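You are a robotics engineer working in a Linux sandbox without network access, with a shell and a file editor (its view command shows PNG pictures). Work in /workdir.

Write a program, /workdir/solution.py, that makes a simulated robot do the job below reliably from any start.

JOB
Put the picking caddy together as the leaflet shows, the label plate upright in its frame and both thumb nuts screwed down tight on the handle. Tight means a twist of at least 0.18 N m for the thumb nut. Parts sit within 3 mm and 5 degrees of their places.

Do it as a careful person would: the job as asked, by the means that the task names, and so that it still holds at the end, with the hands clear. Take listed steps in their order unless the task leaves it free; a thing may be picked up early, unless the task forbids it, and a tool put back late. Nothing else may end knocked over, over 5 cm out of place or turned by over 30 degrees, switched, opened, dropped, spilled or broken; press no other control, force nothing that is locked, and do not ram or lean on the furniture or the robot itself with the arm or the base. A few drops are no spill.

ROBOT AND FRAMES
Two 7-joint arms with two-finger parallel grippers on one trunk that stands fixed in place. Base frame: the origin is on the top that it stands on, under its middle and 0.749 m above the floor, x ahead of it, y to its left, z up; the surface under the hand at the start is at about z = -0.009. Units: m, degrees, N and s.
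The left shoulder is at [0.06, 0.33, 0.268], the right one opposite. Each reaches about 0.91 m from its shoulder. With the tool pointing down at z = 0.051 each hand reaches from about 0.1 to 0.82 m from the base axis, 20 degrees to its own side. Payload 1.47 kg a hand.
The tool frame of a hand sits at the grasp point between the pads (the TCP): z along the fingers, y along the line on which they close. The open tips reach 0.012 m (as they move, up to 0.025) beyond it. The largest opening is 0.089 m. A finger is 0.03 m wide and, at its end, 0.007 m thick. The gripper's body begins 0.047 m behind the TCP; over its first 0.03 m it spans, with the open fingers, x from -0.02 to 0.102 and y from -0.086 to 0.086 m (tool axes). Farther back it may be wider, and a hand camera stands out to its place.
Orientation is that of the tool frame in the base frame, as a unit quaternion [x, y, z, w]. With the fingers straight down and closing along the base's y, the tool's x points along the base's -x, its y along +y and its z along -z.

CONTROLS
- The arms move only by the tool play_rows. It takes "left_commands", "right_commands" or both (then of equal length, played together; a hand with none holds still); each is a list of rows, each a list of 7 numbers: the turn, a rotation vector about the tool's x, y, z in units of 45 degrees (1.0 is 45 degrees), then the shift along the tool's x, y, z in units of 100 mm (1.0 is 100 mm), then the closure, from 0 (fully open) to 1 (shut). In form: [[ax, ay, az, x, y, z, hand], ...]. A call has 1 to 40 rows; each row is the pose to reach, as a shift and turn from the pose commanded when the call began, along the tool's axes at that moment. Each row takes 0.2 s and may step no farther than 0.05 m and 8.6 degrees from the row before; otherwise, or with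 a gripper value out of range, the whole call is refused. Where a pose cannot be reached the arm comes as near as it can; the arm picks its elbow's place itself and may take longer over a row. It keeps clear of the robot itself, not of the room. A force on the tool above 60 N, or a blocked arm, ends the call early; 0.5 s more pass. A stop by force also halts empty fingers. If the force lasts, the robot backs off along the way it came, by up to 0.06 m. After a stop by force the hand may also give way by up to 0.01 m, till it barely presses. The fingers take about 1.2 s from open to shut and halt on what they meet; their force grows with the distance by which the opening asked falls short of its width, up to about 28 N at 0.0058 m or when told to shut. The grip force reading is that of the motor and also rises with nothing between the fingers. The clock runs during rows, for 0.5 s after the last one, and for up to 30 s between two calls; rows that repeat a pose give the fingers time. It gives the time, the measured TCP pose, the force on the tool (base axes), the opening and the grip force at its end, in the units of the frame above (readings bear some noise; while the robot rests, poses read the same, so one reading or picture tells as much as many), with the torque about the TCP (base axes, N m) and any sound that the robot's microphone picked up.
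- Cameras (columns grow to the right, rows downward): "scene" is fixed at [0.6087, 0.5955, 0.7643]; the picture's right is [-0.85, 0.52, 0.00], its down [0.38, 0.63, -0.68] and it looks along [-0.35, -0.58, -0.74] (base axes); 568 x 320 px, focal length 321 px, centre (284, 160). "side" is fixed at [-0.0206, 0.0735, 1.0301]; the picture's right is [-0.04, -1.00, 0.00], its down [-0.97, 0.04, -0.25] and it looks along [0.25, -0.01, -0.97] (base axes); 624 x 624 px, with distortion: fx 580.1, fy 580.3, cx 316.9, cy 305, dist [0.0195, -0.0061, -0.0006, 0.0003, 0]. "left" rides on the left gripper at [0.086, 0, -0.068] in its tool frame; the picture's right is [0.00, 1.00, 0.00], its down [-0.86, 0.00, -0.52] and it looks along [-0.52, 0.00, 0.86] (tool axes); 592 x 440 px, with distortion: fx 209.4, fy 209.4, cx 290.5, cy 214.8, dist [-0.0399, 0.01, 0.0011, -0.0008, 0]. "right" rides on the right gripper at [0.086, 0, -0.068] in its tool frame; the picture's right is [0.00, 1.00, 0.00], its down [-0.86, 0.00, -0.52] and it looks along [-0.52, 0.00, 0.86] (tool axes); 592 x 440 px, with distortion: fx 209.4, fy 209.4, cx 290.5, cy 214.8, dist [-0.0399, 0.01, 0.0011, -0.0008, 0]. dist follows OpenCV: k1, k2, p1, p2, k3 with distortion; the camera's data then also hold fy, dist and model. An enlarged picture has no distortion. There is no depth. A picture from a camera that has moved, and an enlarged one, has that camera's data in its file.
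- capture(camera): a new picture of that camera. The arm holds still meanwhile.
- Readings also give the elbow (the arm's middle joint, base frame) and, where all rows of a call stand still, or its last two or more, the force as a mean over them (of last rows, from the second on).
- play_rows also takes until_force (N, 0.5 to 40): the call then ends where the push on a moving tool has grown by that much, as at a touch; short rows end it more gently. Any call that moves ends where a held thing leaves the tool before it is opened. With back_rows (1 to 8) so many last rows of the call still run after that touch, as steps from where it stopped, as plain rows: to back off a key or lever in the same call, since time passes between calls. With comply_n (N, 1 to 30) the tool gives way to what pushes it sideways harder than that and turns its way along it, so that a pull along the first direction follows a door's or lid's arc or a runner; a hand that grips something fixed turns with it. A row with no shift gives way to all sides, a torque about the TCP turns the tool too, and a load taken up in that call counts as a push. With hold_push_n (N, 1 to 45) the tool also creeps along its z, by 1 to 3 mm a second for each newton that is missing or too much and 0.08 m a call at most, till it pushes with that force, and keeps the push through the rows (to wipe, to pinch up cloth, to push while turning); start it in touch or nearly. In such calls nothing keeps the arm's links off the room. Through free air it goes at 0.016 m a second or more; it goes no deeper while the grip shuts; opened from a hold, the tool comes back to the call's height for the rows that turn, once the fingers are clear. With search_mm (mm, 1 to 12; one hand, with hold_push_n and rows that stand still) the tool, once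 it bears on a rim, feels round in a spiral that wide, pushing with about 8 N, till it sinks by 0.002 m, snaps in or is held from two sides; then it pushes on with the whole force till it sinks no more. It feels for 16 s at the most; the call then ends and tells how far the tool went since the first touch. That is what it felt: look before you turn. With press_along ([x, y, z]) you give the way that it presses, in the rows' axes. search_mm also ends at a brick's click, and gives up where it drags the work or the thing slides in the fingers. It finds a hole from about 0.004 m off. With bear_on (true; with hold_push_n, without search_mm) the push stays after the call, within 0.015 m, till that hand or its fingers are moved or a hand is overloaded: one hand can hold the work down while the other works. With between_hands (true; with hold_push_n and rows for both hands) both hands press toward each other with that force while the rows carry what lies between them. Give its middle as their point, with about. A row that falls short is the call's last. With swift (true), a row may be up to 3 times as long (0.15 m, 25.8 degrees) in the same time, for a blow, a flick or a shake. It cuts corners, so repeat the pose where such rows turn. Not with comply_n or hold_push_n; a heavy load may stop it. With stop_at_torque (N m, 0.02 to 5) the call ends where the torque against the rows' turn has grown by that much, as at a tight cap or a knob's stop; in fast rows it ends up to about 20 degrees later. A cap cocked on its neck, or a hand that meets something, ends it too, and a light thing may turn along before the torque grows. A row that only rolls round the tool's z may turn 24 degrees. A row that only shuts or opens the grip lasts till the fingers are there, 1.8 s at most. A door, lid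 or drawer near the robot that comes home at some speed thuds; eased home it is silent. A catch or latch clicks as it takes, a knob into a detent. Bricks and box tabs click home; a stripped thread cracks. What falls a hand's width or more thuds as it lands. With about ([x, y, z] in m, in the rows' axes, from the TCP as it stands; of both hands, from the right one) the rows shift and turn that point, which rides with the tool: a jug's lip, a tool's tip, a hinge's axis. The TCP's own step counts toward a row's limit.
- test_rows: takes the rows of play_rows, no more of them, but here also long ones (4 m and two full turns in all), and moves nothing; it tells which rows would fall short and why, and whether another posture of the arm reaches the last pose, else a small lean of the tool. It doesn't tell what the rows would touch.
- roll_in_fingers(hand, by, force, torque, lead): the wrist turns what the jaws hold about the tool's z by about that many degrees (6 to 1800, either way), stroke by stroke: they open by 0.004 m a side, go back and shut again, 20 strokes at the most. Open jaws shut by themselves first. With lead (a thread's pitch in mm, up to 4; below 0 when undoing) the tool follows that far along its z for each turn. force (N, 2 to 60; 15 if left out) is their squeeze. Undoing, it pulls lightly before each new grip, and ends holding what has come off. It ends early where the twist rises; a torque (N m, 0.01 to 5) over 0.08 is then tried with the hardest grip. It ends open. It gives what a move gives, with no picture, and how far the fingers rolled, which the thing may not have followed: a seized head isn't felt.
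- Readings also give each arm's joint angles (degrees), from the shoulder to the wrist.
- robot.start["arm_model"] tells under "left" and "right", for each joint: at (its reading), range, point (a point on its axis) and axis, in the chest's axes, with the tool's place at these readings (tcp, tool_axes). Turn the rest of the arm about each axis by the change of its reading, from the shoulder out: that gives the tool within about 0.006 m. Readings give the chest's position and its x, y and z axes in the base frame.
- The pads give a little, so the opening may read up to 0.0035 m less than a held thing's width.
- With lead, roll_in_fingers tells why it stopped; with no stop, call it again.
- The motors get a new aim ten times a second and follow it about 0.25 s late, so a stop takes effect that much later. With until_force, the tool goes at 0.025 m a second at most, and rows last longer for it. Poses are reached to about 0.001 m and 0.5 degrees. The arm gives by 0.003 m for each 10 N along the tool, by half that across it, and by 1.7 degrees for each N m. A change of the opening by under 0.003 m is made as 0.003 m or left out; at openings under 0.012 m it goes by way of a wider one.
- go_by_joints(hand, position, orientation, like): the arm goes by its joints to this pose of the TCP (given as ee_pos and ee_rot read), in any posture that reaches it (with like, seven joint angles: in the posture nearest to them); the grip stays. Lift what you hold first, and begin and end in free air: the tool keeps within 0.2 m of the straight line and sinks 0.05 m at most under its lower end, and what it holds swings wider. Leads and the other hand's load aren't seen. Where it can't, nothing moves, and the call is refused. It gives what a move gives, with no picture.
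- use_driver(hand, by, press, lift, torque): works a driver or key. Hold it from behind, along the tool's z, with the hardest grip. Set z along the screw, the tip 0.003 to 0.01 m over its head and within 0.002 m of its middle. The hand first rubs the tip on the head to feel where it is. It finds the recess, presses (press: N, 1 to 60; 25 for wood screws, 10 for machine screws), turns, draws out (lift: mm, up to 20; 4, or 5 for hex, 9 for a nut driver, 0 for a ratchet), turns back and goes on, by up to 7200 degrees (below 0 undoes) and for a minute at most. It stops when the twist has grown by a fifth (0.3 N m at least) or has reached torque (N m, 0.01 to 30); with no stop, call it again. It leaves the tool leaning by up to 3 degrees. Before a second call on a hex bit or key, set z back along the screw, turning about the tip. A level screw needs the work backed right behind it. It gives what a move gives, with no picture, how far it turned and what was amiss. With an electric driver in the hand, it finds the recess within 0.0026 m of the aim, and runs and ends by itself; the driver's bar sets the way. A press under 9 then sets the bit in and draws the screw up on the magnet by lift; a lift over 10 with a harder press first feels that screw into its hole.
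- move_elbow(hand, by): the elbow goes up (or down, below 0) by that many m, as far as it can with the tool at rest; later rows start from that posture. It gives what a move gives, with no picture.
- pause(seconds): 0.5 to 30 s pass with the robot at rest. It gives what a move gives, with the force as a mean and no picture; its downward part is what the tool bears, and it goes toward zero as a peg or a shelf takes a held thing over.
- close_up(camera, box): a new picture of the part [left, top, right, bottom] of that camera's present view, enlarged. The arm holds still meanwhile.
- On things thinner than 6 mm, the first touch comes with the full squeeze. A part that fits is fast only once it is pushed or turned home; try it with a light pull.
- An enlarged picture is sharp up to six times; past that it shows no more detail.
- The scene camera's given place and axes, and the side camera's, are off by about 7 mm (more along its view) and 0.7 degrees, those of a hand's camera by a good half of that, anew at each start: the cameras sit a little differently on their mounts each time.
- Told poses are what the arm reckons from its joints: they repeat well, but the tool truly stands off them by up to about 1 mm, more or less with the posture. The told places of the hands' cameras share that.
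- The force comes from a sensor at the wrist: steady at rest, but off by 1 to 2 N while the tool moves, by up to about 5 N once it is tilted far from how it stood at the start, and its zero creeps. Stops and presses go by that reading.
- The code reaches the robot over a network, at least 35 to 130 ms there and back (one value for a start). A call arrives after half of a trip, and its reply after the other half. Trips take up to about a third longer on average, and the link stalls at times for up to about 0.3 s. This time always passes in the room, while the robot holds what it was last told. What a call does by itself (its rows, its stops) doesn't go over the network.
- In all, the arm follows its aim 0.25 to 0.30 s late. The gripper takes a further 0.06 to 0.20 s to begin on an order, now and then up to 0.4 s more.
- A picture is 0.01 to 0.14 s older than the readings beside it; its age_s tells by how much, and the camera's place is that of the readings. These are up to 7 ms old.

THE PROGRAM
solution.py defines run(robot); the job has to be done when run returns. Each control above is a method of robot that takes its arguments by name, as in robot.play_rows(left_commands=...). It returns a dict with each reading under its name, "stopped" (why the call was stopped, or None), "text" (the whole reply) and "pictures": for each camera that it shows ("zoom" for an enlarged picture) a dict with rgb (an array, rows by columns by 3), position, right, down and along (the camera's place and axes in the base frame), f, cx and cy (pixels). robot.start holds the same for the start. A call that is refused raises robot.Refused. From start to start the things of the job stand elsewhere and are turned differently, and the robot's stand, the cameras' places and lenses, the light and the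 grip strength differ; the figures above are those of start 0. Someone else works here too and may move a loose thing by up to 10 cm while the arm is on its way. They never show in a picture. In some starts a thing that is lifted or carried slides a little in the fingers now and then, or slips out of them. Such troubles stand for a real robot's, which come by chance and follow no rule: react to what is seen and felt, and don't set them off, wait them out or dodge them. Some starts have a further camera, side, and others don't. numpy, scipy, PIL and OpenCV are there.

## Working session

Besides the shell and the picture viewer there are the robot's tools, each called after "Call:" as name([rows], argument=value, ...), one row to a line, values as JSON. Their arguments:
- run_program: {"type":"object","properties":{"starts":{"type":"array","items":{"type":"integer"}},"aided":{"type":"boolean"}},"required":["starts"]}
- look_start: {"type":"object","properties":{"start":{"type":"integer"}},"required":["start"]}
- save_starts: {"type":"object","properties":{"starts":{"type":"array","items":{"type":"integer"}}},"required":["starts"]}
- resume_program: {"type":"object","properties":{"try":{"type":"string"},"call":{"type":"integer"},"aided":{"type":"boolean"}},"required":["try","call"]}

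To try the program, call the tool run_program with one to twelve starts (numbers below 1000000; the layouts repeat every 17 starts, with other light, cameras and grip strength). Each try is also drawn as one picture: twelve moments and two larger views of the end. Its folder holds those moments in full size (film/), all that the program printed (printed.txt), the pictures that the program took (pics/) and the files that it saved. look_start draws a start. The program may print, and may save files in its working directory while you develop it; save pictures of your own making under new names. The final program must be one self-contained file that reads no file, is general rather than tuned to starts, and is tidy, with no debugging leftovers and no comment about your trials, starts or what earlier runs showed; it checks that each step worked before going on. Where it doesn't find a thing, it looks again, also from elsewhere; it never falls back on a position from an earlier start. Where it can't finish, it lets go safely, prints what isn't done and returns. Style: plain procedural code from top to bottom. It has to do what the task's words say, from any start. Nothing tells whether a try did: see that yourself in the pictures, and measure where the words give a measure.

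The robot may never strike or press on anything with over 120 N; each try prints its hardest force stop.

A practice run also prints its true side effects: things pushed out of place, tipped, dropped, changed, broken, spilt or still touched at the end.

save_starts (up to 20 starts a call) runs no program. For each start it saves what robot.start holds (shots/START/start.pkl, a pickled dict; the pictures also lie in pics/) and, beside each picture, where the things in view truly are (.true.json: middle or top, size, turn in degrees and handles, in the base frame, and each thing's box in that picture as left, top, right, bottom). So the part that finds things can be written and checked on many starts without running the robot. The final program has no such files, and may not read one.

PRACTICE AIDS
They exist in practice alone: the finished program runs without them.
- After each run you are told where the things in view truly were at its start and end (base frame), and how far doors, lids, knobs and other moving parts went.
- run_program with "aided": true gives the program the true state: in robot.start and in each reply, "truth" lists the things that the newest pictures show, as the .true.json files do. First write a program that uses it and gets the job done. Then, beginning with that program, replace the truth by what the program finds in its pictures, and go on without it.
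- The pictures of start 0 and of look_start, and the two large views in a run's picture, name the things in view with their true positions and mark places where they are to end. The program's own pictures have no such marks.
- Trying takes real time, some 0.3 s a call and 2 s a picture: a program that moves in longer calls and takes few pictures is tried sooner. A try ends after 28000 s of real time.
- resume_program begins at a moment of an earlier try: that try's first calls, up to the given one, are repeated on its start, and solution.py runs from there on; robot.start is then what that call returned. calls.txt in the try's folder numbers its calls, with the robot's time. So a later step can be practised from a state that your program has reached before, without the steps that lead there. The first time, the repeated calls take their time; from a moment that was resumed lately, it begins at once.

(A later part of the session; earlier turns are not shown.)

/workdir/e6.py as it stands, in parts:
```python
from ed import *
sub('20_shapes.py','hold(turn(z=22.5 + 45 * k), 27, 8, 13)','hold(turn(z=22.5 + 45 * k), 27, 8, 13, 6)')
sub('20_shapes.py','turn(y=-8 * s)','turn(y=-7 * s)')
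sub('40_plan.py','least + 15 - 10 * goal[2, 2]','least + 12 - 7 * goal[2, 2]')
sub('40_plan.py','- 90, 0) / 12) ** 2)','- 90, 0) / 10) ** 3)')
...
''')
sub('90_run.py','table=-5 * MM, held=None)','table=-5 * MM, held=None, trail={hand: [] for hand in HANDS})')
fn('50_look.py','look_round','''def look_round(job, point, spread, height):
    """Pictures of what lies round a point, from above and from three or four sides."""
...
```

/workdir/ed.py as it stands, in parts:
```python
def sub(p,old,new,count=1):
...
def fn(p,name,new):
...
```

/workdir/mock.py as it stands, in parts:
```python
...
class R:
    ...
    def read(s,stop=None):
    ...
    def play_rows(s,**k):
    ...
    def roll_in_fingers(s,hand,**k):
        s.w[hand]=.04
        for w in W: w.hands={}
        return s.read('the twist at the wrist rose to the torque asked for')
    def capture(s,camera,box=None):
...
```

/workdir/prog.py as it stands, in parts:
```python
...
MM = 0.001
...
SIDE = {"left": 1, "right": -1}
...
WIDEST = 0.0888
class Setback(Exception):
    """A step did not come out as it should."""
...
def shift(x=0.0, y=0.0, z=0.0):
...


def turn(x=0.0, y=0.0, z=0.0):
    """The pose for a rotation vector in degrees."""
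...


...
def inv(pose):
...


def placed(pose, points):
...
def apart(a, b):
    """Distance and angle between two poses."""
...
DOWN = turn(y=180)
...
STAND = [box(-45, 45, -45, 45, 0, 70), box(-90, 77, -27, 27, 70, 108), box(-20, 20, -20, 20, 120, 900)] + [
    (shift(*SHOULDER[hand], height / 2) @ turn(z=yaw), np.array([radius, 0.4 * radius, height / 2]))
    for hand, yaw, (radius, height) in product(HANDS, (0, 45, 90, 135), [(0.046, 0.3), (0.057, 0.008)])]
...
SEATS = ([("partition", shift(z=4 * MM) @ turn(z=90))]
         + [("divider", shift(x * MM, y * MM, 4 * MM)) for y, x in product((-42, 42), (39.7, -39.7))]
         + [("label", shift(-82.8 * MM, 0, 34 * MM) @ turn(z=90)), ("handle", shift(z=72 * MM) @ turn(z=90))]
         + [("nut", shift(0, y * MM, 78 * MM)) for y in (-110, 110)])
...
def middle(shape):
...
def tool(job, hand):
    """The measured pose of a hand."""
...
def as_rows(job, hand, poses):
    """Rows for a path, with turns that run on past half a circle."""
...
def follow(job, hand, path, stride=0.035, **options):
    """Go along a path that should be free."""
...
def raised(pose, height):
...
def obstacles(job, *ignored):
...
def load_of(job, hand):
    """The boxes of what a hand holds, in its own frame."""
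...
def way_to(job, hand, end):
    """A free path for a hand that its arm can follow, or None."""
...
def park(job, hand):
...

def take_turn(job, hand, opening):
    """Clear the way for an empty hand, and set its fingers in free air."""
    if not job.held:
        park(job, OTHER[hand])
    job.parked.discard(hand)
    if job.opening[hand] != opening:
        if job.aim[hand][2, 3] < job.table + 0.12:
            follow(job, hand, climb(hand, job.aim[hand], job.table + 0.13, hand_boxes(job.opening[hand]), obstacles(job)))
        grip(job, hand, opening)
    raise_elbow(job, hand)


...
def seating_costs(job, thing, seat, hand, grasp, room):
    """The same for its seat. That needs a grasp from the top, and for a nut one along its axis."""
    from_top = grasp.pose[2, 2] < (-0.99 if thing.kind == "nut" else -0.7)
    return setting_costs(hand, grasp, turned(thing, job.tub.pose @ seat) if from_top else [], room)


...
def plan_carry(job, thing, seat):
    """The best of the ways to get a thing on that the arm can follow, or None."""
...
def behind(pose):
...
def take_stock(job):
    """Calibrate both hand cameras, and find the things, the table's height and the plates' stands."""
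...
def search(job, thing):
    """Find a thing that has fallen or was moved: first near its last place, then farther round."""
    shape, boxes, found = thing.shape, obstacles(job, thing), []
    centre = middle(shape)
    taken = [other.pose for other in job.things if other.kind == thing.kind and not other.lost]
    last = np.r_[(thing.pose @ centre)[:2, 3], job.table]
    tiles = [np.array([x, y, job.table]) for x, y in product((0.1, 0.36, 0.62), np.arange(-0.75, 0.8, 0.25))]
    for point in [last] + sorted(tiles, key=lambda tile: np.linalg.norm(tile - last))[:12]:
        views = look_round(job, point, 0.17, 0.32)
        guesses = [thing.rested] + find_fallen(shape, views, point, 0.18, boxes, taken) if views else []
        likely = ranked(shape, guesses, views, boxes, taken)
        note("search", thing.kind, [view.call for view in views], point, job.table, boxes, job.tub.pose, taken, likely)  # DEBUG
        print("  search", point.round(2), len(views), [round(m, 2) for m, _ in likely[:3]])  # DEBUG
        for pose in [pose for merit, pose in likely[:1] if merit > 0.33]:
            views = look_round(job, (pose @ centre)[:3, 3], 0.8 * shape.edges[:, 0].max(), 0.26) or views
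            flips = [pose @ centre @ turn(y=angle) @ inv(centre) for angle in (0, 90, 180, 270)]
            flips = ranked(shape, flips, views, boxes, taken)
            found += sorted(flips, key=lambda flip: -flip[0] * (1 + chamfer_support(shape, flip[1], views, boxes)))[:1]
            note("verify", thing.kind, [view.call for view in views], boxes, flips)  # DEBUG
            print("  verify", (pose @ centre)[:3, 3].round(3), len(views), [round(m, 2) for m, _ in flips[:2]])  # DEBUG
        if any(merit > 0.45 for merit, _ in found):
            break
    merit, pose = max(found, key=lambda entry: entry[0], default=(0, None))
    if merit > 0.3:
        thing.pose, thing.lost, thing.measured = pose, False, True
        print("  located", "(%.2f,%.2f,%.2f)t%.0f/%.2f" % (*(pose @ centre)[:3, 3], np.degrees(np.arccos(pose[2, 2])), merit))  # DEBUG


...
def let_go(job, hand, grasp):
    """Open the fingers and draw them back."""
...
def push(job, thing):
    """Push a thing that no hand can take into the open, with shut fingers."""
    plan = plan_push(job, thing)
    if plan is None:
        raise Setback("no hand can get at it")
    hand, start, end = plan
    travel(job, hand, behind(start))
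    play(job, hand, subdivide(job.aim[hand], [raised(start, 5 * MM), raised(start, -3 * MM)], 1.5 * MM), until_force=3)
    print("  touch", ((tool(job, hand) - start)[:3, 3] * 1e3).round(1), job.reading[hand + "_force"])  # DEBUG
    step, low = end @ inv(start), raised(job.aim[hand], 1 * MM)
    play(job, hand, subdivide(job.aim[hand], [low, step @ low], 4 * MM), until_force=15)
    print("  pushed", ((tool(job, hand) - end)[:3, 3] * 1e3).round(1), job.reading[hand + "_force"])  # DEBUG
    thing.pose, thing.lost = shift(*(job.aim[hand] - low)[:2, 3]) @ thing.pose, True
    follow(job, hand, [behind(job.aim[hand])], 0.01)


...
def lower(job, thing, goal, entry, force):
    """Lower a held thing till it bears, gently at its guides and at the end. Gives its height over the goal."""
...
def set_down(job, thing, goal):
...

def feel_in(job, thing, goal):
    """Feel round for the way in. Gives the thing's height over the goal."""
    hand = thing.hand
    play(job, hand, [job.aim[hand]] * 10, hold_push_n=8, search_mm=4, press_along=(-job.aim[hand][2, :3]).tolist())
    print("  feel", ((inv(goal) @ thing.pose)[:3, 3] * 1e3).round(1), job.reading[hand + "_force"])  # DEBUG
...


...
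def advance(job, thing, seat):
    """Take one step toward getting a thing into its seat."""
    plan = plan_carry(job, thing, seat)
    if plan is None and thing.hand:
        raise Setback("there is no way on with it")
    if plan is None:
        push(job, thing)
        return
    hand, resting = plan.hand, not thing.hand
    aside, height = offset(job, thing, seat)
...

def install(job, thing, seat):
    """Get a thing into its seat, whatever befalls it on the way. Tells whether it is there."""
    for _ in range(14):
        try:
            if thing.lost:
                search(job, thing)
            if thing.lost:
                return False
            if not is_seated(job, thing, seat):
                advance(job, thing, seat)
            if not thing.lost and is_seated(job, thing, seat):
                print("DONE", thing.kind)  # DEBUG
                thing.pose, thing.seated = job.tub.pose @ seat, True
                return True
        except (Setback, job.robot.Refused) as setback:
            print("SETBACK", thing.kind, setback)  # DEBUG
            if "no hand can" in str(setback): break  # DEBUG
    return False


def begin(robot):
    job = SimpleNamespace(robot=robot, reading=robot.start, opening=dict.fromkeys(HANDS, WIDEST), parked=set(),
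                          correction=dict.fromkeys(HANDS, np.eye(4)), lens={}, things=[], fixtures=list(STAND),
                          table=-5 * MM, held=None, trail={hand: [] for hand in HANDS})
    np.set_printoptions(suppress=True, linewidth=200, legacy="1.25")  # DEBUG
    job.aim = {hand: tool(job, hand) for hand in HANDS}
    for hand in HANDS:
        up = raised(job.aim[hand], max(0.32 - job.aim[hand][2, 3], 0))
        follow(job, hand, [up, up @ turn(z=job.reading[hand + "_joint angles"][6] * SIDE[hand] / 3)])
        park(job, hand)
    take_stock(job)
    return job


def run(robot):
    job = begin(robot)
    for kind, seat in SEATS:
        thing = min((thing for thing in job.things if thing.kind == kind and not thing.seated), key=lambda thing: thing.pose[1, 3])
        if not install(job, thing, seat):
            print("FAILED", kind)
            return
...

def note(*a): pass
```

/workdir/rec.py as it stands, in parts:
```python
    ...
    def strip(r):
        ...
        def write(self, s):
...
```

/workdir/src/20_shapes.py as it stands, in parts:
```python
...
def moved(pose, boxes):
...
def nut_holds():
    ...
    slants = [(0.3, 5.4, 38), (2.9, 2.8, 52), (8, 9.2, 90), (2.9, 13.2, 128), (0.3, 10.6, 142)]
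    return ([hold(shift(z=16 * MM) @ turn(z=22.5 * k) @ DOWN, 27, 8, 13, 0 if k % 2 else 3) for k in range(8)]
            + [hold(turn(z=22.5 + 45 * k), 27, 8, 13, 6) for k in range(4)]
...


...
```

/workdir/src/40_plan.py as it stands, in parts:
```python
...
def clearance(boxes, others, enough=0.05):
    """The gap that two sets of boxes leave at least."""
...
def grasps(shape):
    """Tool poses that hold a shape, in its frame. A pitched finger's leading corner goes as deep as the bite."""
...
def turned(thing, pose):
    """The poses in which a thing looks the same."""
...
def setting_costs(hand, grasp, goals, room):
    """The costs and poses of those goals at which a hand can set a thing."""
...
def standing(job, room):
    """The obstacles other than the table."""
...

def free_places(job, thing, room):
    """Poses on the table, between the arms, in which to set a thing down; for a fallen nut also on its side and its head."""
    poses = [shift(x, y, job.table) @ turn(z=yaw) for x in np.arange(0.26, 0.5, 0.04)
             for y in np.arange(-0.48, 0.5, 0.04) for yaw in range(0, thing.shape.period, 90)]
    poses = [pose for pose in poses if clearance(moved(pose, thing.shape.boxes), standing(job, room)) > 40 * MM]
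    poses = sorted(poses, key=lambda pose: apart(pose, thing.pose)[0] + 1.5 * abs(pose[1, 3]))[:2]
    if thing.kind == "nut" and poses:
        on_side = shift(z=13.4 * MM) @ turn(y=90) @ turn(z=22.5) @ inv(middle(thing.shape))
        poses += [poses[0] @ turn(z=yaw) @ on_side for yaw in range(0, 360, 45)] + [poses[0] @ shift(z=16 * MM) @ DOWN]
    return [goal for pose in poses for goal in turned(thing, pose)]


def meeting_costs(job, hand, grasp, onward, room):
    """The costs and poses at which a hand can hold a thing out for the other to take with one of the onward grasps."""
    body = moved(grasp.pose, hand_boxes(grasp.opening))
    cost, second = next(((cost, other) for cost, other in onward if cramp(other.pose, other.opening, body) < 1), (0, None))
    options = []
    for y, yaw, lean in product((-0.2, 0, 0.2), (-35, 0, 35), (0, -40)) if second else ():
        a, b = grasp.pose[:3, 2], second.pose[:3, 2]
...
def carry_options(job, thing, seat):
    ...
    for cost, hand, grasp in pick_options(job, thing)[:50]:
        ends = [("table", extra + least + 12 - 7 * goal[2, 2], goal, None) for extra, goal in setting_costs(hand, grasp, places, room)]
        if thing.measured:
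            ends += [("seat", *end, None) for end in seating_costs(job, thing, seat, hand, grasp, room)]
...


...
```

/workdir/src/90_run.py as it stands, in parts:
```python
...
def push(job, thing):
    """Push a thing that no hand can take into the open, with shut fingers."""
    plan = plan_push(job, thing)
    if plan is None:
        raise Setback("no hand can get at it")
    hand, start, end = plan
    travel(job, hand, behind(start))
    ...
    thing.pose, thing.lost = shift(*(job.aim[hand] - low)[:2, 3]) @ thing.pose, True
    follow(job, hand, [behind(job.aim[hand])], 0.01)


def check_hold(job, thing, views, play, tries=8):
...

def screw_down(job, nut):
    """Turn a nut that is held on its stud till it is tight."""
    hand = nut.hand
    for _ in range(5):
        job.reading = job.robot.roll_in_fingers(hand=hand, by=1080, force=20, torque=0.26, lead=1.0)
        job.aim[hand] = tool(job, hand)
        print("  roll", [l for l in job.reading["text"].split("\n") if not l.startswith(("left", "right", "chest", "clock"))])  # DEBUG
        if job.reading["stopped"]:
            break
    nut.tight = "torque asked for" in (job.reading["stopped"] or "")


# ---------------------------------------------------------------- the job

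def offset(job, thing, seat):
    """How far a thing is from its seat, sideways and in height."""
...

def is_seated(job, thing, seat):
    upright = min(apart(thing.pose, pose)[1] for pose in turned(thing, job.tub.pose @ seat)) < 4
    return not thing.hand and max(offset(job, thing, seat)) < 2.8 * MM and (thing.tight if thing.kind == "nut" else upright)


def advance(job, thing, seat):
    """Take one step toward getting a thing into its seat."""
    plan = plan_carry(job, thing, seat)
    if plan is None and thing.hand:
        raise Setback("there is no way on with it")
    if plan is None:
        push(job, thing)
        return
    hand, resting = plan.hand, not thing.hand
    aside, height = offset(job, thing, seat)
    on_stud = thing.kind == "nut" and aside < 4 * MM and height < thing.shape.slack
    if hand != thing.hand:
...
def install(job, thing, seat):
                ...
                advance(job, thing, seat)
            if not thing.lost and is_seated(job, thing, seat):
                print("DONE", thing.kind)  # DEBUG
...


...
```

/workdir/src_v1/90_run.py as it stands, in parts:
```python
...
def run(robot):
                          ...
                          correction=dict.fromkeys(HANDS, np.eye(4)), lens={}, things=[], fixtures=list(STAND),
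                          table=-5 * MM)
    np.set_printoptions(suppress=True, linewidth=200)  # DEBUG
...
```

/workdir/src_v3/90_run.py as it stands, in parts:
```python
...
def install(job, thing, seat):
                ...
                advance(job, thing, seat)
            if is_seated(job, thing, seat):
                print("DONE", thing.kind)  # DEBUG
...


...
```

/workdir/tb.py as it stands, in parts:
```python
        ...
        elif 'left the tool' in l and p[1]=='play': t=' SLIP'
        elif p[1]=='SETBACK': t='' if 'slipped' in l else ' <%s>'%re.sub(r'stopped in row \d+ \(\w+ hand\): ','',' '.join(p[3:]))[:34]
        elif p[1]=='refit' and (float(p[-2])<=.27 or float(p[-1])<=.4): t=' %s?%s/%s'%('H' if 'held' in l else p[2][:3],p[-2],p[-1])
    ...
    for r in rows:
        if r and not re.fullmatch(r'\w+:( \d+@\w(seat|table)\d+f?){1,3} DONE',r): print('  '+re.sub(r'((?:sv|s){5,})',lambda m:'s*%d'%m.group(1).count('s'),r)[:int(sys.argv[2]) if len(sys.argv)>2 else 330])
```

```bash
cd /workdir && cat > e7.py <<'EOF'
from ed import *
fn('90_run.py','screw_down','''def screw_down(job, nut):
    """Turn a nut that is held on its stud till it stops. It counts as tight once a fresh grip gets it no farther."""
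    hand, rolled = nut.hand, 0
    for _ in range(5):
        job.reading = job.robot.roll_in_fingers(hand=hand, by=1080, force=20, torque=0.29, lead=1.0)
        job.aim[hand] = tool(job, hand)
        rolled += job.reading["fingers rolled"]
        print("  roll", [l for l in job.reading["text"].split("\\n") if not l.startswith(("left", "right", "chest", "clock"))])  # DEBUG
        if job.reading["stopped"]:
            break
    nut.tight = "torque asked for" in (job.reading["stopped"] or "") and rolled < 30
''')
fn('90_run.py','is_seated','''def is_seated(job, thing, seat):
    aside, height = offset(job, thing, seat)
    if thing.hand or thing.lost or height > 2.8 * MM:
        return False
    if thing.kind == "nut":
        return thing.tight and aside < 6 * MM
    return aside < 3.5 * MM and min(apart(thing.pose, pose)[1] for pose in turned(thing, job.tub.pose @ seat)) < 4
''')
sub('90_run.py','if not thing.lost and is_seated(job, thing, seat):','if is_seated(job, thing, seat):')
sub('90_run.py','aside < 4 * MM and height < thing.shape.slack','aside < 6 * MM and height < thing.shape.slack')
sub('20_shapes.py','27, 8, 13, 0 if k % 2 else 3','27, 8, 12, 0 if k % 2 else 3')
fn('40_plan.py','free_places','''def free_places(job, thing, room):
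    """The costs and poses of places on the table, between the arms, to set a thing down; a fallen nut any way up."""
    def crowding(pose):
        gap = clearance(moved(pose, thing.shape.boxes), standing(job, room), 0.08)
        return apart(pose, thing.pose)[0] + 1.5 * abs(pose[1, 3]) - 3 * gap + 10 * max(40 * MM - gap, 0) / MM

    poses = sorted((shift(x, y, job.table) @ turn(z=yaw) for x in np.arange(0.26, 0.5, 0.04)
                    for y in np.arange(-0.48, 0.5, 0.04) for yaw in range(0, thing.shape.period, 90)), key=crowding)[:2]
    places = [(0, pose) for pose in poses]
    if thing.kind == "nut" and thing.pose[2, 2] < 0.8:
        places.append((17, poses[0] @ shift(z=16 * MM) @ DOWN))
        for yaw in range(0, 360, 45):
            pose = poses[0] @ turn(z=yaw) @ shift(z=13.4 * MM) @ turn(y=90) @ turn(z=22.5) @ inv(middle(thing.shape))
            retakes = [cost for grasp in grasps(thing.shape) if grasp.pose[2, 2] < -0.6 and (pose @ grasp.pose)[2, 2] < -0.75
                       for hand in HANDS for cost, _ in setting_costs(hand, grasp, [pose], room)]
            places.append((7 + min(retakes + [8]), pose))
    return places
''')
sub('40_plan.py','''        ends = [("table", extra + least + 12 - 7 * goal[2, 2], goal, None) for extra, goal in setting_costs(hand, grasp, places, room)]
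''','''        ends = [("table", extra + later + least + 5, goal, None) for later, place in places
                for extra, goal in setting_costs(hand, grasp, turned(thing, place), room)]
''')
EOF
python3 e7.py; sed -i "s/        return s.read('the twist at the wrist rose to the torque asked for')/        s.k=getattr(s,'k',0)+1; return dict(s.read('the twist at the wrist rose to the torque asked for'),**{'fingers rolled':900*(s.k%2)})/" mock.py; export OMP_NUM_THREADS=1; python3 mock.py 6 nut handle | grep "plan nut\|calls\|ALL" | cut -c1-150; f(){ awk -v a=$2 -v b=$3 '{n=substr($1,2)+0} n>=a&&n<=b' runs/$1/log.txt | sed 's/  */ /g; s/fingers rolled//; s/the commanded pose is now the measured one//' | cut -c1-${4:-170}; }; f 022_start41 535 690 | grep -v "refit\|gripped"; f 022_start25 70 110; f 022_start38 316 350
```

```text
 plan nut right seat1.6 [  0.25 -35.49   0.02 177.99   4.87   6.35] [  0.19  -2.48   0.1  159.98   3.06   7.39] 1 0.027 [ 0.  0. 16.]
 plan nut right table22.0 [  0.44 -43.45   0.02 139.44 -51.72  -5.43] [ 0.36 -1.65  0.02 91.65 38.   -0.  ] 1 0.027 [ 2.  5. -3.]
 plan nut right table14.2 [  0.36   4.87   0.02 265.13 -38.     0.  ] [  0.53  49.51   0.02 152.99  19.9  -48.04] 1 0.027 [ 2.  5. 19.]
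 plan nut right seat2.2 [  0.55  48.75   0.02 198.75  -7.39   3.06] [  0.19  -2.63   0.1  115.13   7.39   3.06] 1 0.027 [ 0.  0. 16.]
 plan nut right seat3.8 [  0.19  -2.48   0.1  159.98   3.06   7.39] [  0.19  -2.12   0.1  249.62  -7.39   3.06] 1 0.027 [ 0.  0. 16.]
 plan nut right seat3.8 [  0.19  -2.48   0.1  159.98   3.06   7.39] [  0.19  -2.48   0.1  159.98   3.06   7.39] 1 0.027 [ 0.  0. 16.]
 plan nut right seat0.3 [  0.35  16.19   0.02 176.31  -0.     0.  ] [  0.29  47.76   0.1  199.74  -0.     0.  ] 1 0.027 [ 0.  0. 16.]
 plan nut right seat1.2 [  0.29  47.76   0.1  199.74  -0.    -0.  ] [  0.29  47.76   0.1  244.74  -0.    -0.  ] 1 0.027 [ 0.  0. 16.]
 plan nut right seat1.5 [  0.29  47.76   0.1  199.74  -0.    -0.  ] [  0.29  47.76   0.1  154.74  -0.     0.  ] 1 0.027 [ 0.  0. 16.]
ALL DONE
calls 402 pics 154 rows 2146 cpu 31
[535] verify [ 0.438 -0.002 0.004] 4 [0.6, 0.22]
[535] located (0.44,-0.00,0.00)t179/0.60
[539] nudge nut left 10.3 [ 0.52 -45.57 0.02 128.54 10.96 -50.44] [0. 0.03]
[543] touch [ 0.2 -0.1 -1.2] [-0.6, 0.7, -0.1]
[544] pushed [ 0.1 0.1 -0.4] [-0.9, 0.9, -0.7]
[559] search [ 0.44 0.03 -0. ] 4 [0.62, 0.61, 0.61]
[571] verify [0.437 0.022 0.003] 4 [0.61, 0.21]
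[571] located (0.44,0.02,0.00)t180/0.61
[575] plan nut left table32.4 [ 0.48 -39.54 0.03 220.28 0.31 -30.48] [ 0.42 -61.99 0.03 219.49 -11.48 -27.72] 1 0.027 [0. 0. 0.]
[590] down [-0.1 -0.3 0.7] [-0.7, 0.8, -0.3] [-0.08, -0.11, -0.03]
[594] play 3.2 0.4 [-0.3, 0.4, -0.5] 0.0356 []
[599] plan nut right table21.7 [ 0.34 53.07 0.02 239.43 48.04 19.9 ] [ 0.36 52.77 0.03 127.23 0. 38. ] 1 0.027 [ 2. -5. -3.]
[614] down [-0.2 0.6 -0.4] [1.3, 0.8, 1.3] [-0.13, 0.08, 0.1]
[619] plan nut right table19.5 [ 0.35 55.59 0.03 124.41 0. 0. ] [ 0.35 55.45 0.03 169.55 -0. 0. ] 2 0.027 [ 1. -2. 9.]
[634] down [-0.1 -0.6 -0.3] [1.1, 0.5, 0.8] [-0.07, 0.18, -0.01]
[648] plan nut right table19.3 [ 0.33 56.05 0.03 348.95 26.87 -26.87] [ 0.34 53.07 0.02 239.43 48.04 19.9 ] 2 0.027 [ 2. -5. 19.]
[652] play 67.9 0.1 [0.9, 0.1, 0.6] 0.0356 []
[652] SETBACK nut the arm fell short
[666] plan nut right table19.4 [ 0.33 56.05 0.03 348.95 26.87 -26.87] [ 0.31 48.65 0.02 243.85 48.04 19.9 ] 2 0.027 [ 2. -5. 19.]
[683] down [ 0.3 -0.3 0.5] [1.3, 0.5, 0.9] [-0.09, 0.09, 0.14]
[689] plan nut right seat1.7 [ 0.32 51.34 0.02 196.16 0. -0. ] [ 0.65 70.34 0.1 173.44 0. -0. ] 1 0.027 [ 0. 0. 16.]
[70] plan partition right seat0.0 [ 0.36 19.63 0.07 252.67 0. -0. ] [ 0.45 60.18 0.07 212.21 0. -0. ] 1 0.004 [ 0. 0. 67.]
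[80] refit partition 4 [-0.9 0.7 -0.2] [-0. 0. 0.1] 0.77 0.89
[82] gripped 0.004 [0.2, -0.2, 0.5] [ 0.3 0.1 -0.2]
[89] refit tub 4 [-1. 0.1 -0. ] [-0. -0. 0.1] 0.77 0.95
[92] refit partition held 3 [0. 0.3 0. ] [-0. 0. -0.] 0.19 0.94
[93] spy hover [0.1 0.9 9.8] tilt 0 in tub [ 1.1 0.4 119.7]
[94] down [ 0.4 0.5 10.7] [0.4, 0.0, 0.0] [0.08, -0.04, 0.03]
[103] refit partition 4 [1.4 0.1 0.2] [ 0. 0. -0.1] 0.69 0.88
[104] spy in [-0.9 0.2 -1. ] tilt 0 in tub [ 0.1 0.4 38.7]
[104] DONE partition
[316] plan handle right seat7.1 [ 0.16 94.27 0.07 76.3 6.88 41.43] [ 0.44 62.7 0.14 201.35 -41.77 4.36] 4 0.016 [-0. 0. 64.]
[326] refit handle 4 [ 1.7 -0.4 -0.2] [ 0. 0. -0.1] 0.49 0.96
[328] gripped 0.0159 [0.0, -0.9, 0.2] [-0.4 -0.4 -0.4]
[334] refit tub 3 [-0.5 1.9 -0. ] [ 0. -0. 0.6] 0.65 0.92
[336] refit handle held 2 [0. 0. 3.5] [-0.6 3. -0.5] 0.23 0.91
[337] spy hover [-0.7 -0.7 0.1] tilt 0 in tub [ -0.1 -2.4 146.2]
[338] play 3.5 0.3 [-0.9, -0.8, 3.4] 0.0159 []
[338] down [-0.8 0.3 -0.7] [-0.9, -0.8, 3.4] [0.23, -0.14, 0.07]
[347] refit handle 4 [-2.2 0. -0.1] [-0. -0. -0.2] 0.53 0.96
[348] spy in [-0.7 -0.5 1.6] tilt 0 in tub [ -0.4 0.6 103.2]
[348] DONE handle
```

```bash
cd /workdir && cat > e8.py <<'EOF'
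from ed import *
import re
sub('40_plan.py','(-0.99 if','(-0.999 if')
sub('90_run.py','''def feel_in(job, thing, goal):''','''def put_aside(job, thing):
    """Lay a held thing down just as it is held: on a free place or, failing that, right where it is."""
    points = placed(thing.pose, thing.shape.edges[:, :3])
    below = raised(thing.pose, job.table - points[:, 2].min())
    place = free_places(job, thing, obstacles(job, thing))[0][1]
    goal = shift(*place[:2, 3] - points[:, :2].mean(0)) @ below
    if way_to(job, thing.hand, raised(goal @ thing.grasp.pose, 25 * MM)):
        set_down(job, thing, goal)
    else:
        lower(job, thing, below, 0, 4)
        let_go(job, thing.hand, thing.grasp)


def feel_in(job, thing, goal):''')
sub('90_run.py','''    if plan is None and thing.hand:
        raise Setback("there is no way on with it")
    if plan is None:
        push(job, thing)
        return
''','''    if plan is None:
        (put_aside if thing.hand else push)(job, thing)
        thing.lost = True
        return
''')
s=open('src/90_run.py').read()
s=s[:s.index('def install(')]+'''def install(job, thing, seat):
    """Get a thing into its seat, whatever befalls it on the way. Tells whether it is there."""
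    for _ in range(20):
        try:
            if thing.lost and not search(job, thing):
                print(f"The {thing.kind} is nowhere to be seen.")
                return False
            if is_seated(job, thing, seat):
                print("DONE", thing.kind)  # DEBUG
                thing.pose, thing.seated = job.tub.pose @ seat, True
                return True
            advance(job, thing, seat)
        except (Setback, job.robot.Refused) as setback:
            print(f"Setback with the {thing.kind}: {setback}")
    return False


def wind_up(job):
    """Put down what is still held, and take the hands away."""
    for hand in sorted(HANDS, key=lambda hand: bool(load_of(job, hand))):
        try:
            if load_of(job, hand):
                put_aside(job, job.held)
            park(job, hand)
        except (Setback, job.robot.Refused) as setback:
            print(f"The {hand} hand is not parked: {setback}")


def run(robot):
    job = SimpleNamespace(
        robot=robot, reading=robot.start, aim={}, opening=dict.fromkeys(HANDS, WIDEST), held=None,
        parked=set(), trail={hand: [] for hand in HANDS}, lens={}, correction=dict.fromkeys(HANDS, np.eye(4)),
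        things=[], tub=None, fixtures=list(STAND), table=0.0)
    np.set_printoptions(suppress=True, linewidth=200, legacy="1.25")  # DEBUG
    steps = list(SEATS)
    try:
        raise_hands(job)
        take_stock(job)
        for kind, seat in SEATS:
            loose = [thing for thing in job.things if thing.kind == kind and not thing.seated]
            if not install(job, min(loose, key=lambda thing: (thing.lost, thing.pose[1, 3])), seat):
                break
            steps.pop(0)
    except (Setback, robot.Refused) as setback:
        print(f"Cannot begin: {setback}")
    finally:
        wind_up(job)
        print("Not done: " + ", ".join(kind for kind, _ in steps) if steps else "The caddy is put together.")
'''
open('src/90_run.py','w').write(s)
sub('90_run.py','table=0.0)','table=-5 * MM)')
sub('40_plan.py','''def take_turn(job, hand, opening):''','''def raise_hands(job):
    """Take the hands up from where they start, turn their wrists toward the middle of their range, and park them."""
    job.aim = {hand: tool(job, hand) for hand in HANDS}
    for hand in HANDS:
        up = raised(job.aim[hand], max(0.32 - job.aim[hand][2, 3], 0))
        follow(job, hand, [up, up @ turn(z=job.reading[hand + "_joint angles"][6] * SIDE[hand] / 3)])
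        park(job, hand)


def take_turn(job, hand, opening):''')
sub('50_look.py','''first near its last place, then farther round."""''','''first near its last place, then farther round. Tells whether it did."""''')
s=open('src/50_look.py').read().rstrip('\n')+'\n    return not thing.lost\n'; open('src/50_look.py','w').write(s)
# rename the shadowing local
for f in ('25_vision.py','50_look.py','90_run.py'):
    s=open('src/'+f).read(); s=re.sub(r'\bplay\b(?!\(|_)','freedom',s); open('src/'+f,'w').write(s)
EOF
python3 e8.py; grep -n "freedom" src/*.py | grep '"""' ; cat > build.sh <<'EOF'
cd /workdir; cat src/*.py > prog.py; cat prog.py $1 rec.py > solution.py; grep -v '# DEBUG' prog.py | cat -s | python3 -c "
import sys,re
s=sys.stdin.read(); s=re.sub(r'\n\n(?=def |class |# ----)','\n\n\n',s); s=re.sub(r'(?m)^(# ----.*(?:\n#.*)*)\n\n\n',r'\1\n\n',s); s=re.sub(r'(?m)^(    .*[^,\n])\n\n(?=[A-Z]+ = )',r'\1\n\n\n',s); sys.stdout.write(s)" > final.py
printf '\ndef note(*a): pass\n' >> prog.py; python3 -m py_compile solution.py final.py; python3 names.py solution.py; python3 names.py final.py
EOF
cat > x2.py <<'EOF'


# dev only: let go of each thing once on its way, to practise finding and picking up
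plain, plain_install = play, install
STATE = SimpleNamespace(thing=None, rng=None)
def play(job, hand, poses, **options):
    t, rng = job.held, STATE.rng
    if t is STATE.thing and t is not None and t.hand == hand and len(poses) > 6:
        k = int(rng.integers(2, 5)) if rng.random() < EARLY else int(rng.integers(5, len(poses)))
        STATE.thing = None; rows = (poses + poses[-1:] * 3)[:min(k + 2, 38)]; cmd = as_rows(job, hand, rows)
        for r in cmd[hand + "_commands"][-3:]: r[6] = 1 - (t.grasp.width + 0.012) / WIDEST
        job.reading = job.robot.play_rows(**cmd); job.aim[hand] = tool(job, hand); print("   DROP", k, len(poses))
        plain(job, hand, [job.aim[hand]] * 4); poses = poses[k + 1:]
    return plain(job, hand, poses, **options)
def install(job, thing, seat):
    STATE.rng = STATE.rng or np.random.default_rng(int(abs(job.robot.start["left_ee_pos"][0]) * 1e5) + SEED)
    STATE.thing = thing if STATE.rng.random() < CHANCE[thing.kind] else None
    if plain_install(job, thing, seat): return True
    print("FAILED", thing.kind); thing.seated = True
    return not (thing.hand or thing.kind in ("partition", "handle"))
SEED = 1; EARLY = 0.6; CHANCE = dict(partition=0.7, divider=0.7, label=0.7, handle=0.6, nut=0.7)
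EOF
python3 - <<'EOF'
s=open('/workdir/tb.py').read()
s=s.replace("""elif p[1]=='SETBACK': t=""","""elif p[1]=='backoff': t='b'
        elif p[1] in('Not','Cannot','The') and 'put together' not in l: t=' '+l.strip()[:90]
        elif p[1] in('SETBACK','Setback'): p=p[2*(p[1]=='Setback'):]; t=""").replace("{1,3} DONE","{1,4} DONE")
open('/workdir/tb.py','w').write(s)
EOF
export OMP_NUM_THREADS=1; python3 mock.py 6 nut label | tail -2; sh build.sh; wc final.py; cat names.py | head -20
```

```text
src/25_vision.py:99:    """Draw a shape's edges onto those in the views, within a freedom in the axes of a pivot on the shape.
src/50_look.py:93:    """Fit a thing from several starts within its freedom. Tells whether the views bear it out, and if so keeps its pose."""
The caddy is put together.
calls 425 pics 155 rows 2324 cpu 30
 1542 10586 78420 final.py
import symtable,builtins,sys,ast
src=open(sys.argv[1]).read(); top=symtable.symtable(src,'x','exec')
known={s.get_name() for s in top.get_symbols() if s.is_assigned() or s.is_imported() or s.is_namespace()}|set(dir(builtins)); used=set()
def walk(t):
    for s in t.get_symbols():
        if s.is_global() and s.is_referenced():
            used.add(s.get_name())
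            if s.get_name() not in known: print('UNDEFINED',t.get_name(),s.get_name())
    for c in t.get_children(): walk(c)
walk(top)
if len(sys.argv)>2: print('unused',known-used-set(dir(builtins)))
```

```bash
cd /workdir && cat > e9.py <<'EOF'
from ed import *
sub('90_run.py','''def advance(job, thing, seat):
    """Take one step toward getting a thing into its seat."""
    plan = plan_carry(job, thing, seat)
    if plan is None:
        (put_aside if thing.hand else push)(job, thing)
        thing.lost = True
        return
''','''def carry_out(job, thing, seat, plan):
    """Take a thing and, as planned, hold it out, set it down, put it in its seat or screw it down there."""
''')
sub('90_run.py','''            advance(job, thing, seat)
''','''            plan = plan_carry(job, thing, seat)
            if plan:
                carry_out(job, thing, seat, plan)
            elif thing.hand:
                put_aside(job, thing)
            elif not push(job, thing):
                print(f"No hand can get at the {thing.kind}.")
                return False
''')
sub('90_run.py','''        raise Setback("no hand can get at it")
''','''        return False
''')
sub('90_run.py','''with shut fingers."""
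    plan = plan_push''','''with shut fingers. Tells whether there was a way to."""
    plan = plan_push''')
sub('90_run.py','''    follow(job, hand, [behind(job.aim[hand])], 0.01)
''','''    follow(job, hand, [behind(job.aim[hand])], 0.01)
    return True
''')
sub('90_run.py','''        let_go(job, thing.hand, thing.grasp)
''','''        let_go(job, thing.hand, thing.grasp)
    thing.lost = True
''')
EOF
python3 e9.py; sed -i "s/in('Not','Cannot','The')/in('Not','Cannot','The','No')/" tb.py; export OMP_NUM_THREADS=1; python3 mock.py 7 divider | tail -2; sh build.sh x2.py
```

```text
The caddy is put together.
calls 357 pics 143 rows 1767 cpu 27
```

Call:
run_program(starts=[3,4,5,6,7,11,12,13,14,15], aided=true)

```text
start 3: the program ran to its end; ended at 193 s after 111 calls; force stops 0; side effects: none; picture: runs/024_start3/film.png
truly, at the start (base frame, m): long partition middle [0.372, -0.123, 0.031], turned -93.0 degrees; short divider middle [0.364, 0.498, 0.03], turned -3.0 degrees; short divider middle [0.361, 0.448, 0.03], turned -3.0 degrees; short divider middle [0.359, 0.398, 0.03], turned -3.0 degrees; short divider middle [0.356, 0.348, 0.03], turned -3.0 degrees; label plate middle [0.249, 0.409, 0.023], turned -93.0 degrees; carry handle middle [0.192, -0.012, 0.025], turned 170.0 degrees; thumb nut middle [0.423, 0.195, 0.001], turned 19.0 degrees; thumb nut middle [0.127, -0.205, 0.001], turned -101.0 degrees; leaflet middle [0.599, 0.186, 0.125], turned -106.0 degrees; caddy tub middle [0.283, 0.157, 0.038], turned -93.0 degrees
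truly, at the end (base frame, m): long partition middle [0.32, 0.154, 0.02], turned -89.0 degrees; short divider middle [0.364, 0.498, 0.03], turned -3.0 degrees; short divider middle [0.361, 0.448, 0.03], turned -3.0 degrees; short divider middle [0.359, 0.398, 0.03], turned -3.0 degrees; short divider middle [0.356, 0.348, 0.03], turned -3.0 degrees; label plate middle [0.249, 0.409, 0.023], turned -93.0 degrees; carry handle middle [0.192, -0.012, 0.025], turned 170.0 degrees; thumb nut middle [0.423, 0.195, 0.001], turned 19.0 degrees; thumb nut middle [0.127, -0.205, 0.001], turned -101.0 degrees
[111] Not done: partition, divider, divider, divider, divider, label, handle, nut, nut

start 4: the program ran to its end; ended at 1780 s after 1068 calls; force stops 0; side effects: none; picture: runs/024_start4/film.png
truly, at the start (base frame, m): long partition middle [0.333, -0.226, 0.033], turned -96.0 degrees; short divider middle [0.358, 0.395, 0.031], turned -6.0 degrees; short divider middle [0.353, 0.345, 0.031], turned -6.0 degrees; short divider middle [0.348, 0.296, 0.031], turned -6.0 degrees; short divider middle [0.342, 0.246, 0.031], turned -6.0 degrees; label plate middle [0.239, 0.312, 0.024], turned -96.0 degrees; carry handle middle [0.043, -0.174, 0.026], turned 170.0 degrees; thumb nut middle [0.13, 0.114, 0.002], turned 0.0 degrees; thumb nut middle [0.398, -0.196, 0.002], turned 155.0 degrees; caddy tub middle [0.259, 0.059, 0.039], turned -96.0 degrees; leaflet middle [0.593, -0.036, 0.127], turned -89.0 degrees
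truly, at the end (base frame, m): long partition middle [0.262, 0.058, 0.032], turned -96.0 degrees; short divider middle [0.227, 0.105, 0.03], turned -6.0 degrees; short divider middle [0.306, 0.095, 0.03], turned -6.0 degrees; short divider middle [0.219, 0.021, 0.03], turned 173.0 degrees; short divider middle [0.297, 0.012, 0.03], turned -6.0 degrees; label plate middle [0.18, 0.068, 0.053], turned 84.0 degrees; carry handle middle [0.262, 0.058, 0.098], turned -96.0 degrees; thumb nut middle [0.275, 0.168, 0.08], turned -71.0 degrees; thumb nut middle [0.25, -0.051, 0.08], turned -159.0 degrees
[1068] The caddy is put together.

start 5: the program ran to its end; ended at 2427 s after 1924 calls; force stops 0; side effects: none; picture: runs/024_start5/film.png
truly, at the start (base frame, m): long partition middle [0.404, -0.186, 0.034], turned -87.0 degrees; short divider middle [0.334, 0.432, 0.033], turned 3.0 degrees; short divider middle [0.337, 0.382, 0.033], turned 3.0 degrees; short divider middle [0.339, 0.332, 0.033], turned 3.0 degrees; short divider middle [0.342, 0.282, 0.033], turned 3.0 degrees; label plate middle [0.229, 0.332, 0.026], turned -87.0 degrees; carry handle middle [0.308, -0.246, 0.028], turned -72.0 degrees; thumb nut middle [0.099, -0.229, 0.004], turned 19.0 degrees; thumb nut middle [0.145, -0.082, 0.004], turned 146.0 degrees; leaflet middle [0.609, 0.068, 0.128], turned -71.0 degrees; caddy tub middle [0.287, 0.084, 0.041], turned -87.0 degrees
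truly, at the end (base frame, m): long partition middle [0.292, 0.084, 0.033], turned -87.0 degrees; short divider middle [0.25, 0.123, 0.032], turned 3.0 degrees; short divider middle [0.471, 0.222, 0.0], turned -156.0 degrees; short divider middle [0.255, 0.039, 0.032], turned -177.0 degrees; short divider middle [0.334, 0.044, 0.032], turned 4.0 degrees; label plate middle [0.209, 0.079, 0.055], turned 93.0 degrees; carry handle middle [0.291, 0.084, 0.1], turned -87.0 degrees; thumb nut middle [0.297, -0.026, 0.082], turned -107.0 degrees; thumb nut middle [0.285, 0.194, 0.082], turned -103.0 degrees
[1924] The caddy is put together.

start 6: the program ran to its end; ended at 632 s after 426 calls; force stops 0; side effects: none; picture: runs/024_start6/film.png
truly, at the start (base frame, m): long partition middle [0.353, -0.503, 0.029], turned -90.0 degrees; short divider middle [0.313, 0.117, 0.028], turned 0.0 degrees; short divider middle [0.313, 0.067, 0.028], turned 0.0 degrees; short divider middle [0.313, 0.017, 0.028], turned 0.0 degrees; short divider middle [0.313, -0.033, 0.028], turned 0.0 degrees; label plate middle [0.203, 0.022, 0.021], turned -90.0 degrees; carry handle middle [0.046, -0.544, 0.023], turned -128.0 degrees; thumb nut middle [0.394, -0.233, -0.001], turned 80.0 degrees; thumb nut middle [0.262, -0.474, -0.001], turned 30.0 degrees; leaflet middle [0.57, -0.165, 0.123], turned -77.0 degrees; caddy tub middle [0.249, -0.228, 0.036], turned -90.0 degrees
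truly, at the end (base frame, m): long partition middle [0.421, 0.173, 0.024], turned -91.0 degrees; short divider middle [0.313, 0.117, 0.028], turned 0.0 degrees; short divider middle [0.313, 0.067, 0.028], turned 0.0 degrees; short divider middle [0.313, 0.017, 0.028], turned 0.0 degrees; short divider middle [0.313, -0.033, 0.028], turned 0.0 degrees; label plate middle [0.203, 0.022, 0.021], turned -90.0 degrees; carry handle middle [0.046, -0.544, 0.023], turned -128.0 degrees; thumb nut middle [0.394, -0.233, -0.001], turned 80.0 degrees; thumb nut middle [0.262, -0.474, -0.001], turned 30.0 degrees
[426] Not done: partition, divider, divider, divider, divider, label, handle, nut, nut

start 7: the program ran to its end; ended at 1573 s after 942 calls; force stops 0; side effects: none; picture: runs/024_start7/film.png
truly, at the start (base frame, m): long partition middle [0.352, -0.106, 0.034], turned -94.0 degrees; short divider middle [0.357, 0.515, 0.033], turned -4.0 degrees; short divider middle [0.353, 0.465, 0.033], turned -4.0 degrees; short divider middle [0.35, 0.415, 0.033], turned -4.0 degrees; short divider middle [0.346, 0.365, 0.033], turned -4.0 degrees; label plate middle [0.24, 0.428, 0.026], turned -94.0 degrees; carry handle middle [0.165, -0.21, 0.028], turned 150.0 degrees; thumb nut middle [0.316, -0.013, 0.004], turned -92.0 degrees; thumb nut middle [0.146, -0.038, 0.004], turned -170.0 degrees; leaflet middle [0.572, 0.146, 0.128], turned -98.0 degrees
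truly, at the end (base frame, m): long partition middle [0.273, 0.174, 0.033], turned -94.0 degrees; short divider middle [0.236, 0.219, 0.032], turned -4.0 degrees; short divider middle [0.315, 0.214, 0.032], turned 177.0 degrees; short divider middle [0.231, 0.134, 0.032], turned 176.0 degrees; short divider middle [0.31, 0.129, 0.032], turned -3.0 degrees; label plate middle [0.191, 0.179, 0.055], turned -94.0 degrees; carry handle middle [0.272, 0.175, 0.1], turned -94.0 degrees; thumb nut middle [0.279, 0.284, 0.082], turned -114.0 degrees; thumb nut middle [0.265, 0.065, 0.082], turned 110.0 degrees
[942] The caddy is put together.

start 11: the program ran to its end; ended at 1747 s after 1147 calls; force stops 0; side effects: none; picture: runs/024_start11/film.png
truly, at the start (base frame, m): long partition middle [0.37, -0.293, 0.035], turned -94.0 degrees; short divider middle [0.375, 0.328, 0.034], turned -4.0 degrees; short divider middle [0.371, 0.278, 0.034], turned -4.0 degrees; short divider middle [0.368, 0.229, 0.034], turned -4.0 degrees; short divider middle [0.364, 0.179, 0.034], turned -4.0 degrees; label plate middle [0.259, 0.241, 0.027], turned -94.0 degrees; carry handle middle [0.187, -0.312, 0.029], turned -82.0 degrees; thumb nut middle [0.127, -0.021, 0.005], turned -97.0 degrees; thumb nut middle [0.526, -0.231, 0.005], turned 143.0 degrees; caddy tub middle [0.287, -0.011, 0.042], turned -94.0 degrees; leaflet middle [0.626, 0.022, 0.13], turned -89.0 degrees
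truly, at the end (base frame, m): long partition middle [0.29, -0.01, 0.034], turned -94.0 degrees; short divider middle [0.255, 0.063, 0.025], turned 62.0 degrees; short divider middle [0.332, 0.029, 0.033], turned 176.0 degrees; short divider middle [0.247, -0.049, 0.033], turned -3.0 degrees; short divider middle [0.326, -0.055, 0.033], turned 177.0 degrees; label plate middle [0.208, -0.006, 0.056], turned -94.0 degrees; carry handle middle [0.291, -0.011, 0.101], turned 86.0 degrees; thumb nut middle [0.235, -0.118, 0.014], turned 11.0 degrees; thumb nut middle [0.283, -0.121, 0.083], turned -156.0 degrees
[1147] The caddy is put together.

start 12: the program ran to its end; ended at 1741 s after 1048 calls; force stops 0; side effects: none; picture: runs/024_start12/film.png
truly, at the start (base frame, m): long partition middle [0.416, -0.54, 0.033], turned -84.0 degrees; short divider middle [0.316, 0.073, 0.031], turned 6.0 degrees; short divider middle [0.321, 0.023, 0.031], turned 6.0 degrees; short divider middle [0.325, -0.026, 0.031], turned 6.0 degrees; short divider middle [0.33, -0.076, 0.031], turned 6.0 degrees; label plate middle [0.215, -0.032, 0.024], turned -84.0 degrees; carry handle middle [0.179, -0.569, 0.026], turned 115.0 degrees; thumb nut middle [0.468, -0.448, 0.002], turned -85.0 degrees; thumb nut middle [0.376, -0.6, 0.002], turned -138.0 degrees; leaflet middle [0.621, -0.283, 0.127], turned -75.0 degrees; caddy tub middle [0.286, -0.276, 0.039], turned -84.0 degrees
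truly, at the end (base frame, m): long partition middle [0.291, -0.276, 0.032], turned 96.0 degrees; short divider middle [0.247, -0.238, 0.03], turned -174.0 degrees; short divider middle [0.326, -0.23, 0.03], turned -175.0 degrees; short divider middle [0.256, -0.322, 0.03], turned 6.0 degrees; short divider middle [0.335, -0.314, 0.03], turned 5.0 degrees; label plate middle [0.209, -0.285, 0.053], turned -84.0 degrees; carry handle middle [0.291, -0.276, 0.098], turned 95.0 degrees; thumb nut middle [0.28, -0.167, 0.08], turned 33.0 degrees; thumb nut middle [0.301, -0.386, 0.08], turned 77.0 degrees
[1048] The caddy is put together.

start 13: the program ran to its end; ended at 1931 s after 1115 calls; force stops 0; side effects: none; picture: runs/024_start13/film.png
truly, at the start (base frame, m): long partition middle [0.423, -0.225, 0.03], turned -84.0 degrees; short divider middle [0.32, 0.388, 0.029], turned 6.0 degrees; short divider middle [0.325, 0.338, 0.029], turned 6.0 degrees; short divider middle [0.33, 0.289, 0.029], turned 6.0 degrees; short divider middle [0.335, 0.239, 0.029], turned 6.0 degrees; label plate middle [0.22, 0.282, 0.022], turned -84.0 degrees; carry handle middle [0.354, -0.272, 0.024], turned -101.0 degrees; thumb nut middle [0.169, -0.28, 0.0], turned -168.0 degrees; thumb nut middle [0.228, -0.226, 0.0], turned 64.0 degrees; leaflet middle [0.548, 0.201, 0.124], turned -70.0 degrees; caddy tub middle [0.292, 0.038, 0.037], turned -84.0 degrees
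truly, at the end (base frame, m): long partition middle [0.296, 0.038, 0.029], turned -84.0 degrees; short divider middle [0.253, 0.076, 0.028], turned 7.0 degrees; short divider middle [0.331, 0.085, 0.028], turned -174.0 degrees; short divider middle [0.262, -0.008, 0.028], turned -173.0 degrees; short divider middle [0.34, 0.001, 0.028], turned 6.0 degrees; label plate middle [0.215, 0.029, 0.051], turned -84.0 degrees; carry handle middle [0.296, 0.038, 0.095], turned -83.0 degrees; thumb nut middle [0.308, -0.071, 0.077], turned 76.0 degrees; thumb nut middle [0.284, 0.148, 0.077], turned 121.0 degrees
[1115] The caddy is put together.

start 14: the program ran to its end; ended at 2046 s after 1279 calls; force stops 0; side effects: none; picture: runs/024_start14/film.png
truly, at the start (base frame, m): long partition middle [0.423, -0.251, 0.036], turned -83.0 degrees; short divider middle [0.309, 0.36, 0.034], turned 7.0 degrees; short divider middle [0.315, 0.31, 0.034], turned 7.0 degrees; short divider middle [0.321, 0.261, 0.034], turned 7.0 degrees; short divider middle [0.327, 0.211, 0.034], turned 7.0 degrees; label plate middle [0.211, 0.253, 0.027], turned -83.0 degrees; carry handle middle [0.322, -0.406, 0.029], turned 13.0 degrees; thumb nut middle [0.558, -0.265, 0.005], turned -39.0 degrees; thumb nut middle [0.28, -0.262, 0.005], turned 135.0 degrees; leaflet middle [0.582, 0.013, 0.13], turned -91.0 degrees; caddy tub middle [0.287, 0.01, 0.042], turned -83.0 degrees
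truly, at the end (base frame, m): 
[1279] The caddy is put together.

start 15: the program ran to its end; ended at 1729 s after 1001 calls; force stops 0; side effects: none; picture: runs/024_start15/film.png
truly, at the start (base frame, m): long partition middle [0.378, -0.083, 0.032], turned -85.0 degrees; short divider middle [0.283, 0.531, 0.031], turned 5.0 degrees; short divider middle [0.288, 0.481, 0.031], turned 5.0 degrees; short divider middle [0.292, 0.431, 0.031], turned 5.0 degrees; short divider middle [0.296, 0.381, 0.031], turned 5.0 degrees; label plate middle [0.182, 0.426, 0.024], turned -85.0 degrees; carry handle middle [0.109, -0.12, 0.026], turned -83.0 degrees; thumb nut middle [0.116, 0.093, 0.002], turned 46.0 degrees; thumb nut middle [0.304, -0.044, 0.002], turned 77.0 degrees; leaflet middle [0.553, 0.154, 0.126], turned -81.0 degrees; caddy tub middle [0.25, 0.181, 0.039], turned -85.0 degrees
truly, at the end (base frame, m): long partition middle [0.255, 0.181, 0.031], turned 95.0 degrees; short divider middle [0.211, 0.219, 0.03], turned 6.0 degrees; short divider middle [0.29, 0.226, 0.03], turned 5.0 degrees; short divider middle [0.22, 0.135, 0.03], turned 5.0 degrees; short divider middle [0.299, 0.142, 0.03], turned 5.0 degrees; label plate middle [0.173, 0.173, 0.053], turned 95.0 degrees; carry handle middle [0.255, 0.18, 0.098], turned -85.0 degrees; thumb nut middle [0.245, 0.29, 0.08], turned -13.0 degrees; thumb nut middle [0.265, 0.071, 0.08], turned 76.0 degrees
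[1001] The caddy is put together.
```

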